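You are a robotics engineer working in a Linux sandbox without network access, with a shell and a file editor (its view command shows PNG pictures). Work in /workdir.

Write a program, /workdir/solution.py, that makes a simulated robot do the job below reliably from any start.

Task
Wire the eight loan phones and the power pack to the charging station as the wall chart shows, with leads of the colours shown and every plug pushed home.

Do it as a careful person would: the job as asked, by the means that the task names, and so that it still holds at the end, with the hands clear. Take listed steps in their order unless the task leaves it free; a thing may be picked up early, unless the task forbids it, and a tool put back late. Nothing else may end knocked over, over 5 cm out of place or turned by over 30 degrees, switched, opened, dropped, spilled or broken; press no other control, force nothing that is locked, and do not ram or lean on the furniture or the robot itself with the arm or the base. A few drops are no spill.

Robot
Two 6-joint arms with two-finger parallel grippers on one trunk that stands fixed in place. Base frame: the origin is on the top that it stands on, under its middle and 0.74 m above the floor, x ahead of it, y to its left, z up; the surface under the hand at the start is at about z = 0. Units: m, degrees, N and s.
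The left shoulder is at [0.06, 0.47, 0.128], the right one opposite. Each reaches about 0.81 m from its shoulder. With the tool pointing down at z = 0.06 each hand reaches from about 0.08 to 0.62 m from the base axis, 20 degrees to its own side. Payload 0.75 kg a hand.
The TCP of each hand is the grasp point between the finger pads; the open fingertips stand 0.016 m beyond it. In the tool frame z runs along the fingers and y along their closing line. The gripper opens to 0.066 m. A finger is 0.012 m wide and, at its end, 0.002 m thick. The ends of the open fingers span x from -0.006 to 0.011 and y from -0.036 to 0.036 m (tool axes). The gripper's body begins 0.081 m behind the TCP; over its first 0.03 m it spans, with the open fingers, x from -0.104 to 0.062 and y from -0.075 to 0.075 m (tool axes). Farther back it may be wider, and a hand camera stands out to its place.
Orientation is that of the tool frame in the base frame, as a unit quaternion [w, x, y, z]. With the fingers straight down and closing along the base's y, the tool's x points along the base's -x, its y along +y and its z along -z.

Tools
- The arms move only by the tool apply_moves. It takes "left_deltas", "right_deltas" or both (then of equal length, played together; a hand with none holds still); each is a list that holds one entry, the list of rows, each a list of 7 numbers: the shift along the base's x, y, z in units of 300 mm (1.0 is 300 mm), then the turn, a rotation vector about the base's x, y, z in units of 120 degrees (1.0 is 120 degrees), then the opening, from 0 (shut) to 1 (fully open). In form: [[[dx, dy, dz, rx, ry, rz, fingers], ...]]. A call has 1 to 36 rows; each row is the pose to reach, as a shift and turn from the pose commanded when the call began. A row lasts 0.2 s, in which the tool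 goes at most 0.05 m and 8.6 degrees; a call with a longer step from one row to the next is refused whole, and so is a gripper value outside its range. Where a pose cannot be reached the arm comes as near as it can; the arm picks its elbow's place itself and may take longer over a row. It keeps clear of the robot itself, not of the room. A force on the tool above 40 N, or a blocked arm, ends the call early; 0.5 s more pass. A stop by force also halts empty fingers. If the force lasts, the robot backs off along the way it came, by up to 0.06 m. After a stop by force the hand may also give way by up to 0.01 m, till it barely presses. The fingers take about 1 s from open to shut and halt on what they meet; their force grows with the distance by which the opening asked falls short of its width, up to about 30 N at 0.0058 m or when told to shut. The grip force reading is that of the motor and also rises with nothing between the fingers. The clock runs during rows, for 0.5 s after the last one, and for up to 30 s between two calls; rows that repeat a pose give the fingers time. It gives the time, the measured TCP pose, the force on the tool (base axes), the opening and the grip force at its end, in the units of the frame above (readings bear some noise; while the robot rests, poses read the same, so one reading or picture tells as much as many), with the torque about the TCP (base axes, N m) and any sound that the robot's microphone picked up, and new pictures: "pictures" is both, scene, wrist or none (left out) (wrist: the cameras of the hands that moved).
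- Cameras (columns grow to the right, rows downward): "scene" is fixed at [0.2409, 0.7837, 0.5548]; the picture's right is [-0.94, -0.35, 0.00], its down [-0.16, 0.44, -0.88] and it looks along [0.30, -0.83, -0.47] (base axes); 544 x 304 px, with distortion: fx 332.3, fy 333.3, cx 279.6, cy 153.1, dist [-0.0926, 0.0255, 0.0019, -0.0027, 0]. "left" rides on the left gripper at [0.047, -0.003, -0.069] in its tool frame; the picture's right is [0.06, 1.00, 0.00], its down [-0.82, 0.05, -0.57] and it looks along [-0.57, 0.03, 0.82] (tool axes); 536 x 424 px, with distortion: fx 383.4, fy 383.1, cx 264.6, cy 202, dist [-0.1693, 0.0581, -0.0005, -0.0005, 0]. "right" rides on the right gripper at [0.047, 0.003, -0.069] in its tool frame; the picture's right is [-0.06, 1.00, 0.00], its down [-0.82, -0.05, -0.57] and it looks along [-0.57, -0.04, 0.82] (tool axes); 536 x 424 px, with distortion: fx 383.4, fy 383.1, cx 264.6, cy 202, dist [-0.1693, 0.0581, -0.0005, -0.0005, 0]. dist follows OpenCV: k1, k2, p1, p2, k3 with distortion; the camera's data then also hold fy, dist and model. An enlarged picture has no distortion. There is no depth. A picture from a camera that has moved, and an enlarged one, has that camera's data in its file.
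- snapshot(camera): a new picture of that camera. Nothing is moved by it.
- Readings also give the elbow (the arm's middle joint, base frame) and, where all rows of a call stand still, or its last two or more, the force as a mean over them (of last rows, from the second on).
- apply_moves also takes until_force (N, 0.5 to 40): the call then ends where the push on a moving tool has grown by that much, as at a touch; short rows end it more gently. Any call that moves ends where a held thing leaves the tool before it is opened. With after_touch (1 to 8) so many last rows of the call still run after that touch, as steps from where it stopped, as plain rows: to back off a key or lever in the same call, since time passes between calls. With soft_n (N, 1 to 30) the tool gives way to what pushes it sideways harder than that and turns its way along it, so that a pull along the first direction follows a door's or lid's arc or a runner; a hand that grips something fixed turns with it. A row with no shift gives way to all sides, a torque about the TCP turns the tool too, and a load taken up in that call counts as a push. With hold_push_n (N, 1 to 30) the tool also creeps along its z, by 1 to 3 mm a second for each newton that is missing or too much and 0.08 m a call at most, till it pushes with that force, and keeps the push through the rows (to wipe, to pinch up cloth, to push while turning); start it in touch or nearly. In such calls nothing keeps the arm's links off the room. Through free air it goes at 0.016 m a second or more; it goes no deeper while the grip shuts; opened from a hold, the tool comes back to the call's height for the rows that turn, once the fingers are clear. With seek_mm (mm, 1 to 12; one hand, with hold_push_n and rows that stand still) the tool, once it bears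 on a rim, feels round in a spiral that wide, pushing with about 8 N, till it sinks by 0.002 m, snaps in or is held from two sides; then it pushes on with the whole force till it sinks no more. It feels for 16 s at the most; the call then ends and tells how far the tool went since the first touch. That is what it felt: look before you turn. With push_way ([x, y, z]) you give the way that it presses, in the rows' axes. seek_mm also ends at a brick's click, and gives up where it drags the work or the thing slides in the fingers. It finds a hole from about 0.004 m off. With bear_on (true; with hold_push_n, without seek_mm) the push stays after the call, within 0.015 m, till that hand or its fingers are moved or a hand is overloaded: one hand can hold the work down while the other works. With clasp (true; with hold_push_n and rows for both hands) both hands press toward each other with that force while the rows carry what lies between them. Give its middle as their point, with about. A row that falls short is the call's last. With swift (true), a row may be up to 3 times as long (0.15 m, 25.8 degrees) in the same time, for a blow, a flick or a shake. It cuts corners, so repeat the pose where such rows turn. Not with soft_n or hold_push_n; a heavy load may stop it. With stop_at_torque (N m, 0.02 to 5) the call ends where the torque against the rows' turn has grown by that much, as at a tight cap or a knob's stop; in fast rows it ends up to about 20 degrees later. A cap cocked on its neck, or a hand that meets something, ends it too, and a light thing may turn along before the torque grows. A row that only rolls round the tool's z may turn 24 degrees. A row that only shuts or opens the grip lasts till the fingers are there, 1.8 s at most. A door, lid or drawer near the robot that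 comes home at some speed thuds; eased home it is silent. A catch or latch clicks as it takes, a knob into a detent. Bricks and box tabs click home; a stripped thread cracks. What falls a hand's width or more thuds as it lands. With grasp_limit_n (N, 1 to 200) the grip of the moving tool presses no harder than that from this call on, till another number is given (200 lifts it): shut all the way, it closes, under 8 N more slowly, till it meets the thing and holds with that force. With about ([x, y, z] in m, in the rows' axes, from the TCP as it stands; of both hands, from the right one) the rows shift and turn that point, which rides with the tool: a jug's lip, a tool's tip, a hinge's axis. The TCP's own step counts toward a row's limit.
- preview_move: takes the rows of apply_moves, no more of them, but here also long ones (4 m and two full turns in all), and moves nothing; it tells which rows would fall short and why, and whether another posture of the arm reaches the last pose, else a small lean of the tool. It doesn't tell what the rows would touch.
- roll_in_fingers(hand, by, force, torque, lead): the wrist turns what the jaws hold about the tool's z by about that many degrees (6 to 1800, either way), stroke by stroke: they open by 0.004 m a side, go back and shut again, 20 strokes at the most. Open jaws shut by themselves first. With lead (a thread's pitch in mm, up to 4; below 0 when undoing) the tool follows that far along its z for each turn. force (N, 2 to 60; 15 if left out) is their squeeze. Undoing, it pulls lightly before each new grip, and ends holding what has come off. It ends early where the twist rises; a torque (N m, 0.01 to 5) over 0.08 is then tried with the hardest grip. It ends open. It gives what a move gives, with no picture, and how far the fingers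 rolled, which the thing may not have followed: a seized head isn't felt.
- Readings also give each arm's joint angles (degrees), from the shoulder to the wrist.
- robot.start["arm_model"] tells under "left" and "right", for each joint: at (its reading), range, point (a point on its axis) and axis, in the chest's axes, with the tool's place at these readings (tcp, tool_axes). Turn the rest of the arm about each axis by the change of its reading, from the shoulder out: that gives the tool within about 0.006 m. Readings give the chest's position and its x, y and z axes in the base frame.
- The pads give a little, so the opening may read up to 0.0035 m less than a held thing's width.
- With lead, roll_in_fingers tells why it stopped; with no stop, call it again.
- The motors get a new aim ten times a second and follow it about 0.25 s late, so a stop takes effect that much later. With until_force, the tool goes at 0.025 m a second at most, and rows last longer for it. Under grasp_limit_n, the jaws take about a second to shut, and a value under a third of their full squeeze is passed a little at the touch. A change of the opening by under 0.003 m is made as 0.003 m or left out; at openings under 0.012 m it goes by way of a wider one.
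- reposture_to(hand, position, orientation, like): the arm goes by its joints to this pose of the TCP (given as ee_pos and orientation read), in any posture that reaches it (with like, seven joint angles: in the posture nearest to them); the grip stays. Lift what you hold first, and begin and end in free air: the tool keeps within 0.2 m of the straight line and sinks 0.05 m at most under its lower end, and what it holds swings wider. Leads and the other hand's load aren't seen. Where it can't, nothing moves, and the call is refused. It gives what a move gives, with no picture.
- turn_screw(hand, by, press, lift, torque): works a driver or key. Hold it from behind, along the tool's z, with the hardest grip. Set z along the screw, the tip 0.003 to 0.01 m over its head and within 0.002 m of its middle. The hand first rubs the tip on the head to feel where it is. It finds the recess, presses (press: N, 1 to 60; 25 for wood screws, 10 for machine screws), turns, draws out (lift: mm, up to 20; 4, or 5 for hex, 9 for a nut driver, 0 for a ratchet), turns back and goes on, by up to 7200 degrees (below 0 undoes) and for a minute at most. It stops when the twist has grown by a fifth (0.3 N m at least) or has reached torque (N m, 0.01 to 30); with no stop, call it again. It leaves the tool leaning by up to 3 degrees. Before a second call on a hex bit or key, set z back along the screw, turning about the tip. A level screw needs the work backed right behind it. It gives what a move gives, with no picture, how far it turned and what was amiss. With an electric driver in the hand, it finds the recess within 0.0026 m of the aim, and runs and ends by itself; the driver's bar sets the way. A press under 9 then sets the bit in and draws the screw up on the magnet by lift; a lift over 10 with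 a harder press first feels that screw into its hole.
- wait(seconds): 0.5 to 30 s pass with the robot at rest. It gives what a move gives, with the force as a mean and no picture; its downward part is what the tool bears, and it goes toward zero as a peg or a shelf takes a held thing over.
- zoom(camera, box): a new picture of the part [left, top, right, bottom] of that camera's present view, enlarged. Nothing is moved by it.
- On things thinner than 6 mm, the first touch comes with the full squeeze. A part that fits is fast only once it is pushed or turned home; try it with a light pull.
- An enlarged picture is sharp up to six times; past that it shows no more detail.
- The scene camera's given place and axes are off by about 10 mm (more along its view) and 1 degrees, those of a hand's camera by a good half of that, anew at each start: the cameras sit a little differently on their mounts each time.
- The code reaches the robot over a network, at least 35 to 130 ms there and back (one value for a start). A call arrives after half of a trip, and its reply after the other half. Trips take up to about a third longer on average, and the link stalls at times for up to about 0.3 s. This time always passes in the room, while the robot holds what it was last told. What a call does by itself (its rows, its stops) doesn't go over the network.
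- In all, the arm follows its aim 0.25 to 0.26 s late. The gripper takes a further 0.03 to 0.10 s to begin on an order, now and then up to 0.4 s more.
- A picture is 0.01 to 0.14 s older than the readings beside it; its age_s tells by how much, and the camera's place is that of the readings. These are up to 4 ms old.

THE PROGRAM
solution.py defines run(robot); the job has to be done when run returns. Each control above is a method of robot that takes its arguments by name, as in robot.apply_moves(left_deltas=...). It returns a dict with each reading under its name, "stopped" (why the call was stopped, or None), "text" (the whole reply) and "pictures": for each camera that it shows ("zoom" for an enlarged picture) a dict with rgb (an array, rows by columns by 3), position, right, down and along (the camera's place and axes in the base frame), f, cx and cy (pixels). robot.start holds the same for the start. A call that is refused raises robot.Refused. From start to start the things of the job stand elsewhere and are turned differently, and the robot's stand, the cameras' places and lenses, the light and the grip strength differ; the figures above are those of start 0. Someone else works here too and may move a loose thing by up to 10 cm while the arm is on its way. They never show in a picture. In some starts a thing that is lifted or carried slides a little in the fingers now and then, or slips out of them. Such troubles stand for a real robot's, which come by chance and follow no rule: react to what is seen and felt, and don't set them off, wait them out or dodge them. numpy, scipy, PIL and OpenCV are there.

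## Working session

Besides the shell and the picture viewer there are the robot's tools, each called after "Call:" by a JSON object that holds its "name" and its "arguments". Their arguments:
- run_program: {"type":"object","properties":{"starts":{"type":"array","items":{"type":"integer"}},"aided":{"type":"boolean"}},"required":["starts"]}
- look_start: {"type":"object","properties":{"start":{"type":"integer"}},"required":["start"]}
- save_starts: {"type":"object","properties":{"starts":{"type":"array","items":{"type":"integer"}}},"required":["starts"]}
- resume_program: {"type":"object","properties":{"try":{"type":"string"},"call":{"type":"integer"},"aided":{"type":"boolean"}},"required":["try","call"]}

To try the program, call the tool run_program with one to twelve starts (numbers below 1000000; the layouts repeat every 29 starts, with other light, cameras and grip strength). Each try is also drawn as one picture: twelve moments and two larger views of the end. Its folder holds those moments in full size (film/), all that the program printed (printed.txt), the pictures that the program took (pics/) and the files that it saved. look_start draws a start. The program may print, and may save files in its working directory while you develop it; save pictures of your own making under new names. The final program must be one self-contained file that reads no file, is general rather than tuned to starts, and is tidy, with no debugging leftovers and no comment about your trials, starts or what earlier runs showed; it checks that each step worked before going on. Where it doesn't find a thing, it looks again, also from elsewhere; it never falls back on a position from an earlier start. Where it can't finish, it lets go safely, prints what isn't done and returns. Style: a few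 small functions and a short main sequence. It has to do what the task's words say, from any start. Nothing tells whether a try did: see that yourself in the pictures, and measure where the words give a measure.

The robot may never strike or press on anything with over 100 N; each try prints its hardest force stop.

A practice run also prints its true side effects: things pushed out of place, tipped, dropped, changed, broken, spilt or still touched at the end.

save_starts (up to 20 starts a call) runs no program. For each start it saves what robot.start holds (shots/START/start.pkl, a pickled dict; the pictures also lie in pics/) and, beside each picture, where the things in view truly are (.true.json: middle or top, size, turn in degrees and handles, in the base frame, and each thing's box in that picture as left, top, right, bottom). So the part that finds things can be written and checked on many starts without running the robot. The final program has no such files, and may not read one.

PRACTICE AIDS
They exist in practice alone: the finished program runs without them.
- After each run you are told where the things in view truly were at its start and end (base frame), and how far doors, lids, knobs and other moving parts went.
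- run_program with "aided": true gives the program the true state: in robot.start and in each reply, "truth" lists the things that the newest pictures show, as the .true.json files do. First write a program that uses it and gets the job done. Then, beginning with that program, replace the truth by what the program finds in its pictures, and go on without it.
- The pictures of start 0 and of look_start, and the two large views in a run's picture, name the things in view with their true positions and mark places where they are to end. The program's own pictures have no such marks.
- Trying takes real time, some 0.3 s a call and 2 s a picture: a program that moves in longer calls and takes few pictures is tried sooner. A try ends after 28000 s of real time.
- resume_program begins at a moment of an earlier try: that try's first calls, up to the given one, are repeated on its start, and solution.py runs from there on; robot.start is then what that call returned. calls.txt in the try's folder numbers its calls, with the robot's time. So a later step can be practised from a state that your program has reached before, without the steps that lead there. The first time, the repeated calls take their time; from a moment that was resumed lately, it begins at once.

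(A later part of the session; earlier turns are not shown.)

```bash
mkdir -p /workdir/src; cd /workdir; cat > src/a_base.py <<'E'
import itertools

import cv2
import numpy as np
from numpy.linalg import inv, norm
from scipy import ndimage
from scipy.optimize import linear_sum_assignment
from scipy.spatial.transform import Rotation

MM, DEG = 0.001, np.pi / 180


# ---------------------------------------------------------------- geometry

def frame(rotation, position):
    T = np.eye(4)
    T[:3, :3], T[:3, 3] = rotation, position
    return T


def shift(x=0.0, y=0.0, z=0.0):
    return frame(np.eye(3), (x, y, z))


def twist(v):
    """The pose with translation v[:3] and rotation vector v[3:]."""
    return frame(cv2.Rodrigues(np.array(v[3:6], float))[0], v[:3])


def turn(x=0.0, y=0.0, z=0.0):
    return twist((0, 0, 0, x, y, z))


def gap(A, B):
    """Shift and rotation vector, in base axes, that take pose A to pose B."""
    return np.r_[B[:3, 3] - A[:3, 3], Rotation.from_matrix(B[:3, :3] @ A[:3, :3].T).as_rotvec()]


def moved(A, step):
    return frame(twist(step)[:3, :3] @ A[:3, :3], A[:3, 3] + step[:3])


def carry(T, points):
    return np.asarray(points) @ T[:3, :3].T + T[:3, 3]


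def heading(T):
    return np.arctan2(T[1, 0], T[0, 0])


def hand(pitch):
    """Fingers down and closing along y, their tips leaning ahead by pitch."""
    return turn(y=np.pi - pitch)


def solve(residual, x, sigma, scales):
    """Robust Gauss-Newton fit with a zero-mean prior; gives the estimate and its covariance."""
    x, sigma = np.array(x, float), np.asarray(sigma, float)
    for scale in scales:
        r = residual(x)
        J = np.array([residual(x + d) - r for d in np.diag(sigma * 1e-3)]).T * 1e3
        weight = 1 / (1 + (r / scale) ** 2)
        spread = inv(J.T @ (J * weight[:, None]) + np.eye(len(x)))
        x -= sigma * (spread @ (J.T @ (weight * r) + x / sigma))
    return x, spread * np.outer(sigma, sigma)


# ---------------------------------------------------------------- pictures

LYING = frame([[0, -1, 0], [-1, 0, 0], [0, 0, -1]], (0, 0, 0))    # picture axes on a level face
UPRIGHT = frame([[0, 0, 1], [-1, 0, 0], [0, -1, 0]], (0, 0, 0))   # and on one that faces the robot


class View:
    """A hand camera's picture, with its lens and its pose in the base frame."""

    def __init__(self, arm, picture):
        self.arm, self.q, self.width, self.rgb = arm, arm.q, arm.width, picture["rgb"].astype("f")
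        self.grey = self.rgb.mean(2)
        self.focal = np.array([picture["f"], picture.get("fy", picture["f"])])
        self.centre = np.array([picture["cx"], picture["cy"]])
        self.lens = picture.get("dist", np.zeros(5))
        self.tool = arm.tool
        self.pose = self.tool @ arm.camera

    def project(self, points, pose=None):
        k1, k2, p1, p2, _ = self.lens
        local = carry(inv(self.pose if pose is None else pose), points)
        depth = np.maximum(local[..., 2], MM)
        x, y = local[..., 0] / depth, local[..., 1] / depth
        r = np.minimum(x * x + y * y, 1.5)
        gain = 1 + r * (k1 + r * k2) + 2 * (p1 * y + p2 * x) * (r < 1.5)
        return np.stack([x * gain + p2 * r, y * gain + p1 * r], -1) * self.focal + self.centre

    def inside(self, pixels, margin=0):
        return ((pixels >= margin) & (pixels <= np.array(self.grey.shape[::-1]) - 1 - margin)).all(-1)

    def flat(self, image, plane, size, step):
        """The image as it lies on the x-y plane of a pose, over size around its origin."""
        u, v = grid(size, step)
        return sample(image, self.project(carry(plane, np.stack([u, v, 0 * u], -1))))


def grid(size, step):
    return np.meshgrid(*[step * np.arange(-(n := int(side / step / 2)), n + 1) for side in size])


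def sample(image, pixels):
    return cv2.remap(image, pixels.astype("f"), None, cv2.INTER_LINEAR)


def block(u, v, width, height):
    step = u[0, 1] - u[0, 0]
    return np.clip((width / 2 - abs(u)) / step + 0.5, 0, 1) * np.clip((height / 2 - abs(v)) / step + 0.5, 0, 1)


def disc(u, v, width):
    return np.clip((width / 2 - np.hypot(u, v)) / (u[0, 1] - u[0, 0]) + 0.5, 0, 1)


def lettering(u, v, text, width, height, stroke=17):
    page = np.zeros((200, 100 + 110 * len(text)), np.uint8)
    for i, letter in enumerate(text):
        cv2.putText(page, letter, (40 + 110 * i, 150), cv2.FONT_HERSHEY_SIMPLEX, 4, 1, stroke)
    x, y, w, h = cv2.boundingRect(page)
    page = cv2.GaussianBlur(page.astype("f"), (0, 0), 0.6 * (u[0, 1] - u[0, 0]) * h / height)
    return sample(page, np.stack([x + w * (0.5 + u / width), y + h * (0.5 + v / height)], -1))


def correlate(patch, pattern):
    grain = np.random.default_rng(0).random(patch.shape, "f")   # keeps blank areas from matching
    return cv2.matchTemplate(patch + 2 * grain, cv2.GaussianBlur(pattern.astype("f"), (0, 0), 0.7), cv2.TM_CCOEFF_NORMED)


def spot(view, plane, mark, reach):
    """Where on a plane, within reach of its origin, a mark shows, and how well it matches."""
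    size, draw = mark
    if not view.inside(view.project(plane[:3, 3])):
        return None, 0
    step = max(0.8 * norm(plane[:3, 3] - view.pose[:3, 3]) / view.focal[0], 0.15 * MM)
    patch = view.flat(view.grey, plane, np.array(size) * MM + 2 * reach + 4 * step, step)
    score = correlate(patch, draw(*grid(size, step / MM)))
    row, col = np.unravel_index(score.argmax(), score.shape)
    if not (0 < row < len(score) - 1 and 0 < col < score.shape[1] - 1):
        return None, 0
    top = [(a - c) / (2 * (a - 2 * b + c)) for a, b, c in (score[row, col - 1:col + 2], score[row - 1:row + 2, col])]
    u, v = (np.add((col, row), top) - np.array(score.shape[::-1]) // 2) * step
    return carry(plane, (u, v, 0)), score[row, col]
E
cat > src/b_arm.py <<'E'


# ---------------------------------------------------------------- arms

OPEN = 66 * MM
PLAY = np.array([0.12, 0.9, 0.42, 0.12, 0.28, 0.05]) * DEG   # how far friction lets each joint trail its command
STIFFNESS = np.array([150.0, 150.0, 250.0, 35.0, 70.0, 25.0])   # N m per radian


class Trouble(Exception):
    """A step did not work."""


class Arm:
    """Kinematics, calibration and state of one arm; q are the joint angles as the motors read them."""

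    def __init__(self, name, start):
        model, joints = start["arm_model"][name], [0, 1, 3, 4, 5, 6]
        chest = frame(np.transpose(start["chest axes"]), start["chest position"])
        self.name, self.side = name, 1 if name == "left" else -1
        self.zero = np.radians(model["at"])[joints]
        self.limits = np.radians(model["range"])[joints]
        self.points = carry(chest, np.array(model["point"])[joints])
        self.axes = [chest[:3, :3] @ axis / norm(axis) for axis in np.array(model["axis"])[joints]]
        self.tip = chest @ frame(Rotation.from_matrix(np.transpose(model["tool_axes"])).as_matrix(), model["tcp"])
        self.error, self.opening = np.zeros(12), OPEN   # joint offsets, then the camera's offset on its mount
        self.read(start)
        self.aim = self.q
        picture = start["pictures"][name]
        axes = Rotation.from_matrix(np.c_[picture["right"], picture["down"], picture["along"]]).as_matrix()
        self.mount = inv(self.forward(self.q)[0]) @ frame(axes, picture["position"])

    def forward(self, q):
        """The tool's pose, and each joint's place and axis."""
        T, points, axes = np.eye(4), [], []
        for point, axis, angle in zip(self.points, self.axes, q - self.zero):
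            points.append(T[:3, :3] @ point + T[:3, 3])
            axes.append(T[:3, :3] @ axis)
            R = cv2.Rodrigues(axis * angle)[0]
            T = T @ frame(R, point - R @ point)
        return T @ self.tip, np.array(points), np.array(axes)

    def jacobian(self, q):
        T, points, axes = self.forward(q)
        return T, np.vstack([np.cross(axes, T[:3, 3] - points).T, axes.T])

    def inverse(self, pose, q):
        """The readings, near q, at which the tool truly has this pose; None where it is out of reach."""
        for _ in range(25):
            T, J = self.jacobian(q + self.error[:6])
            miss = gap(T, pose)
            if abs(miss).max() < 1e-5:
                return q if ((q > self.limits[:, 0] + 3 * DEG) & (q < self.limits[:, 1] - 3 * DEG)).all() else None
            step = np.linalg.solve(J.T @ J + 1e-6 * np.eye(6), J.T @ miss)
            q = q + step * min(1, 0.4 / abs(step).max())
        return None

    def read(self, reply):
        get = lambda key: np.array(reply[f"{self.name}_{key}"], float)
        q = np.radians(np.delete(get("joint angles"), 2))
        T, J = self.jacobian(q)
        told = frame(Rotation.from_quat(np.roll(get("orientation"), -1)).as_matrix(), get("ee_pos"))
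        weight = np.array([10, 10, 10, 1, 1, 1]) ** 2   # the position is told more finely than the angles
        self.q = q + np.linalg.solve(J.T * weight @ J + np.eye(6), J.T * weight @ gap(T, told))
        self.width, self.force = float(get("width")), get("ft_force")

    @property
    def tool(self):
        return self.forward(self.q + self.error[:6])[0]

    @property
    def camera(self):
        return self.mount @ twist(self.error[6:])

    def course(self, poses, pace):
        """Joint aims, one a row, that lead the tool through the poses against the joints' friction."""
        aims, q, lead, here = [], self.q, np.clip(self.aim - self.q, -PLAY, PLAY), self.tool
        for pose in poses:
            way = gap(here, pose)
            rows = int(max(norm(way[:3]) / pace, norm(way[3:]) / (5.5 * DEG))) + 1
            for row in range(1, rows + 1):
                goal = self.inverse(moved(here, way * row / rows), q)
                if goal is None:
                    raise Trouble(f"out of the {self.name} arm's reach")
                lead = np.where(abs(goal - q) > 0.02 * DEG, np.sign(goal - q) * PLAY, lead)
                aims.append(goal + lead)
                q = goal
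            here = pose
        return aims

    def rows(self, aims):
        start = self.forward(self.aim)[0]
        scale = np.repeat([0.3, 120 * DEG], 3)
        return [[[*map(float, gap(start, self.forward(aim)[0]) / scale), float(self.opening / OPEN)] for aim in aims]]


class Rig:
    """Both arms and their cameras."""

    def __init__(self, robot):
        self.robot = robot
        self.arms = self.left, self.right = Arm("left", robot.start), Arm("right", robot.start)

    def send(self, courses, pressing=False, **options):
        """Plays joint aims; tells whether all of them ran."""
        length = max(map(len, courses.values()))
        for first in range(0, length, 36):
            part = {arm: (aims + aims[-1:] * length)[first:min(first + 36, length)] for arm, aims in courses.items()}
            reply = self.robot.apply_moves(**{f"{arm.name}_deltas": arm.rows(aims) for arm, aims in part.items()}, **options)
            cut = bool(reply["stopped"]) or "out of reach" in reply["text"]
            for arm in self.arms:
                arm.read(reply)
                if cut:
                    arm.aim = arm.q
                elif arm in part:
                    arm.aim = part[arm][-1] if pressing else arm.q + np.clip(part[arm][-1] - arm.q, -PLAY, PLAY)
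            self.reply = reply
            if cut:
                return False
        return True

    def move(self, paths, pace=28 * MM, rest=1, **options):
        courses = {arm: arm.course(poses, pace) for arm, poses in paths.items()}
        return self.send({arm: aims + aims[-1:] * rest for arm, aims in courses.items()}, **options)

    def grip(self, arm, opening, **options):
        arm.opening = opening
        self.send({arm: [arm.aim]}, **options)

    def look(self, arm, box=None):
        if box is None:
            return View(arm, self.robot.snapshot(camera=arm.name)["pictures"][arm.name])
        return View(arm, self.robot.zoom(camera=arm.name, box=[int(v) for v in box])["pictures"]["zoom"])
E
cat > src/c_station.py <<'E'


# ---------------------------------------------------------------- the station, and calibrating the arms on it
# Station frame: origin on the table under the middle of the front, x into the station, y to the left.

BAYS = range(1, 9)
PORT = (19, 11), lambda u, v: -block(u, v, 13.2, 5.6)
SOCKET = (16, 9), lambda u, v: 0.4 * block(u, v, 10.9, 5.1) - 1.4 * block(u, v, 9.5, 3.7)
JACK = (14, 12), lambda u, v: -disc(u, v, 6.5)
VOLTS = (18, 8), lambda u, v: -lettering(u, v, "5V", 13.2, 6, 12)
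LABEL = (39, 25), lambda u, v: block(u, v, 30, 15.5) - 0.35 * block(u, v, 25, 8)


def numeral(bay):
    return (23, 23), lambda u, v: lettering(u, v, str(bay), 12, 17.5)


def at_bay(bay, x, y, z):
    return shift(x * MM, ((5 - bay) * 68 + y) * MM, z * MM)


def port_pose(bay):
    return at_bay(bay, 0, 0, 23.7)


def phone_pose(bay):
    return at_bay(bay, 50.3, 0, 62.65)


DC_IN = at_bay(8, 0, -58.2, 23.7)
MARKS = [(DC_IN @ UPRIGHT, JACK)] + [mark for bay in BAYS for mark in (
    (port_pose(bay) @ UPRIGHT, PORT), (phone_pose(bay) @ UPRIGHT, SOCKET),
    (at_bay(bay, 0, 0.64, 6.06) @ UPRIGHT, VOLTS), (at_bay(bay, 90.85, 0, 69.75) @ LYING, LABEL))]


def fit_camera(view, prior, points, pixels, sigma, scale):
    """Moves a view's pose so that the points fall on their pixels; gives the misses and the covariance."""
    miss = lambda x: (view.project(points, prior @ twist(x)) - pixels).ravel() / 0.3
    x, spread = solve(miss, gap(np.eye(4), inv(prior) @ view.pose), sigma, np.geomspace(scale * 8, scale, 6))
    view.pose = prior @ twist(x)
    return norm(miss(x).reshape(-1, 2), axis=1) * 0.3, spread


def find_numerals(view):
    """The station's rough pose from the row of numerals on its top, and where they show."""
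    step, best = 1.25 * MM, (0, None)
    patterns = [numeral(bay)[1](*grid((23, 23), step / MM)) for bay in BAYS]
    for yaw in np.arange(-20, 21, 4) * DEG:
        plane = shift(0.42, 0, 0.042) @ turn(z=yaw) @ LYING
        patch = view.flat(view.grey, plane, (1.0, 0.5), step)
        votes = sum(np.roll(ndimage.maximum_filter(np.maximum(correlate(patch, pattern) - 0.5, 0), (9, 15)),
                            round((5 - bay) * 68 * MM / step), 1) for bay, pattern in zip(BAYS, patterns))
        votes = cv2.GaussianBlur(votes, (0, 0), 2)
        if votes.max() > best[0]:
            v, u = (np.unravel_index(votes.argmax(), votes.shape) - np.array(votes.shape) // 2) * step
            best = votes.max(), plane @ shift(u, v) @ inv(LYING) @ shift(-0.0136, 0, -0.042)
    if best[0] < 0.45:
        return None
    planes = {bay: best[1] @ at_bay(bay, 13.6, 0.3, 41.8) @ LYING for bay in BAYS}
    seen = [(planes[bay][:3, 3], view.project(point)) for bay in BAYS
            for point, score in [spot(view, planes[bay], numeral(bay), 14 * MM)] if score > 0.6]
    if len(seen) < 2:
        return None
    fit_camera(view, view.pose, *map(np.array, zip(*seen)), [0.004] * 3 + [0.005] * 3, 10)
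    return best[1]


def sight_station(view, station, reaches):
    """The camera's pose in the station's frame and the weight to give it, or None."""
    prior = view.pose
    for reach in reaches:
        seen = [((station @ plane)[:3, 3], view.project(point)) for plane, mark in MARKS
                for point, score in [spot(view, station @ plane, mark, reach * MM)] if score > 0.62]
        if len(seen) < 5:
            return None
        miss, spread = fit_camera(view, prior, *map(np.array, zip(*seen)), [0.01] * 3 + [0.05] * 3, reach / 2)
    if (miss < 1).sum() < max(5, 0.6 * len(seen)):
        return None
    spread = spread + np.diag([0.5 * MM] * 3 + [0.1 * DEG] * 3) ** 2
    return inv(station) @ view.pose, inv(np.linalg.cholesky(spread))


def calibrate(rig, station, sights):
    """Fits the joint offsets, the cameras' mounts and the station's pose to all sights of the station."""
    def place(x):
        rig.left.error, rig.right.error = x[:12], x[12:24]
        return shift(*x[24:27]) @ turn(z=x[27])

    def misses(x):
        station = place(x)
        return np.concatenate([
            weight @ gap(np.eye(4), inv(view.arm.forward(view.q + view.arm.error[:6])[0] @ view.arm.camera) @ station @ seen)
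            for view, seen, weight in sights])

    sigma = ([2.5 * DEG] * 6 + [5 * MM] * 3 + [0.6 * DEG] * 3) * 2 + [1, 1, 0.3 * MM, 1]
    start = np.r_[rig.left.error, rig.right.error, station[:3, 3], heading(station)]
    return place(solve(misses, start, sigma, [100, 10, 3])[0])


def find_station(rig):
    for x, y, pitch in ((0.24, 0.15, 0), (0.3, 0.13, 10), (0.2, 0.2, -10)):
        rig.move({arm: [shift(x, arm.side * y, 0.19) @ hand(pitch * DEG)] for arm in rig.arms})
        sights = []
        for view in map(rig.look, rig.arms):
            station = find_numerals(view)
            if station is not None and (sight := sight_station(view, station, (12, 5, 2))):
                sights.append((view, *sight))
        if len(sights) == 2:
            return calibrate(rig, station, sights), sights
    raise Trouble("the charging station was not found")


def survey_station(rig):
    """Finds the station and calibrates both arms by looking at it from several sides."""
    station, sights = find_station(rig)
    for x, y_left, y_right, z, yaw, pitch, roll in (
            (-60, 230, -50, 130, -22, 5, 8), (-60, 240, -70, 65, 0, 28, 0), (-50, 170, -150, 120, 22, 25, -10),
            (-70, 70, -190, 65, 0, 15, 0), (-70, 90, -200, 140, 15, 30, 12), (-60, 140, -140, 70, -20, 0, 0)):
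        rig.move({arm: [station @ shift(x * MM, y * MM, z * MM) @ turn(z=yaw * DEG) @ turn(x=roll * DEG) @ hand(pitch * DEG)]
                  for arm, y in zip(rig.arms, (y_left, y_right))})
        for view in map(rig.look, rig.arms):
            if sight := sight_station(view, station, (10, 4, 2)):
                sights.append((view, *sight))
        station = calibrate(rig, station, sights)
    rig.sights = sights
    return station
E
cat > my/dev.py <<'E'
import sys,glob,pickle,time,os,traceback
import numpy as np
def load(g,files=None):
    for f in files or sorted(glob.glob('/workdir/src/*.py')):
        exec(compile(open(f).read(),f,'exec'),g)
    np.set_printoptions(precision=2,suppress=True,linewidth=200)
class Rec:
    """records all calls"""
    def __init__(s,robot): s.r=robot;s.start=robot.start;s.Refused=robot.Refused;s.log=[('start',{},robot.start)];s.t0=time.time()
    def __getattr__(s,n):
        def f(**k):
            r=getattr(s.r,n)(**k);s.log.append((n,k,r))
            odd=[l for l in r['text'].split('\n') if not l.startswith(('left_','right_','chest','time_s','left joints','right joints','stops so far')) and 'times; it has' not in l and l.strip()]
            if odd: print('   [%d]'%(len(s.log)-1),n,odd)
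            return r
        return f
    def save(s):
        pickle.dump(s.log,open('log.pkl','wb'));print('real',round(time.time()-s.t0),'cpu',round(time.process_time()))
class Replay:
    class Refused(Exception): pass
    def __init__(s,f): s.log=pickle.load(open(f,'rb'));s.start=s.log[0][2];s.i=0
    def __getattr__(s,n):
        def f(**k):
            s.i+=1;assert s.log[s.i][0]==n,(s.i,n,s.log[s.i][0]);return s.log[s.i][2]
        return f
E
cat > my/t1.py <<'E'
import sys;sys.path.insert(0,'/workdir/my')
from dev import *;load(globals())
S=pickle.load(open('my/S.pkl','rb'))
for s in range(29):
    st=pickle.load(open(f'shots/{s}/start.pkl','rb'))
    class R: start=st
    rig=Rig(R);sights=[];t=time.time()
    for a in rig.arms:
        v=View(a,st['pictures'][a.name]);T=find_numerals(v)
        sg=T is not None and sight_station(v,T,(12,5,2))
        if sg: sights.append((v,*sg));station=T
        else: print(s,a.name,'fail',T is None)
    if len(sights)==2:
        T=calibrate(rig,station,sights);print(s,gap(S[s],T)[[0,1,5]]*1000,round(time.time()-t,1),end=' | ')
E
python3 my/t1.py
```

```text
0 [ -4.7   -4.19 -44.92] 2.2 | 1 [ 1.2  -0.73 14.17] 2.1 | 2 [ -0.65   0.79 -14.86] 2.0 | 3 [ 3.51 -3.92 12.85] 2.0 | 4 [-2.86  0.5  59.49] 2.0 | 5 [ -9.83  -5.39 -18.31] 2.0 | 6 [  1.11  -0.24 -50.75] 2.0 | 7 [-1.71  0.52 52.92] 2.0 | 8 [  7.96   1.   -46.54] 2.0 | 9 [ 7.55 -1.03 12.14] 2.0 | 10 [ 8.65  1.76 -3.54] 2.1 | 11 [ 4.84 -0.48 -6.7 ] 2.0 | 12 [  6.03   3.17 112.47] 2.1 | 13 [-7.56  5.08 28.63] 2.0 | 14 [ 2.77 -0.93 16.52] 2.0 | 15 [-5.46 -1.23  1.21] 2.2 | 16 [ 2.02  5.49 63.22] 2.4 | 17 [ 2.27 -0.32 17.02] 2.2 | 18 [ 0.23 -4.74 16.66] 2.5 | 19 [ 1.72  3.3  10.96] 2.7 | 20 [ -3.6   -6.31 -66.08] 2.6 | 21 [  4.67  -4.11 -40.76] 2.4 | 22 left fail True
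22 right fail True
23 [ 9.46 -0.72 38.88] 2.3 | 24 [-1.45 -1.3   2.31] 2.0 | 25 [  4.42  -1.21 -13.11] 1.9 | 26 left fail False
26 right fail False
27 [ -0.81  -1.49 -34.98] 2.5 | 28 [ -2.62  -1.73 -72.04] 2.5 | 
```

```bash
cd /workdir; cat > solution.py <<'E'
import sys;sys.path.insert(0,'/workdir/my')
from dev import *;load(globals())

def overhead(arm,point,yaw,distance):
    for lean in range(0,60,5):
        tool=shift(*point)@turn(z=yaw)@hand((lean-35)*DEG)
        tool=tool@shift(*-carry(arm.camera,(0,0,distance)))
        q=arm.inverse(tool,arm.zero)
        if q is not None and q[2]>35*DEG: return tool

def run(robot):
    robot=Rec(robot)
    try:
        rig=Rig(robot)
        station=survey_station(rig)
        print('station',station[:3,3]*1000,heading(station)/DEG,len(rig.sights))
        for a in rig.arms: print(a.name,a.error[:6]/DEG,a.error[6:9]*1000,a.error[9:]/DEG)
        print('res',np.array([gap(v.arm.forward(v.q+v.arm.error[:6])[0]@v.arm.camera@shift(0,0,.12),station@seen@shift(0,0,.12))/np.repeat([MM,DEG],3) for v,seen,w in rig.sights]).std(0))
        views=[]
        rig.move({a:[station@shift(-0.08,y,0.19)@hand(45*DEG)] for a,y in zip(rig.arms,(0.15,-0.12))})
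        views+=[rig.look(a) for a in rig.arms]
        for yl,yr in((.07,-.32),(.2,-.19),(.33,-.06)):
            rig.move({a:[overhead(a,carry(station,(-.16,y,0)),heading(station),0.29)] for a,y in zip(rig.arms,(yl,yr))})
            views+=[rig.look(a) for a in rig.arms]
        pickle.dump(dict(station=station,err=[a.error for a in rig.arms],aim=[a.aim for a in rig.arms],views=[dict(v.__dict__,arm=v.arm.name) for v in views],n=len(robot.log)-1),open('state.pkl','wb'))
        print(robot.preview_move(left_deltas=[[[0,0,0.1,0,0,0,1]]])['text'])
    except Exception: traceback.print_exc(file=sys.stdout)
    robot.save()
E
```

```text
(no output)
```

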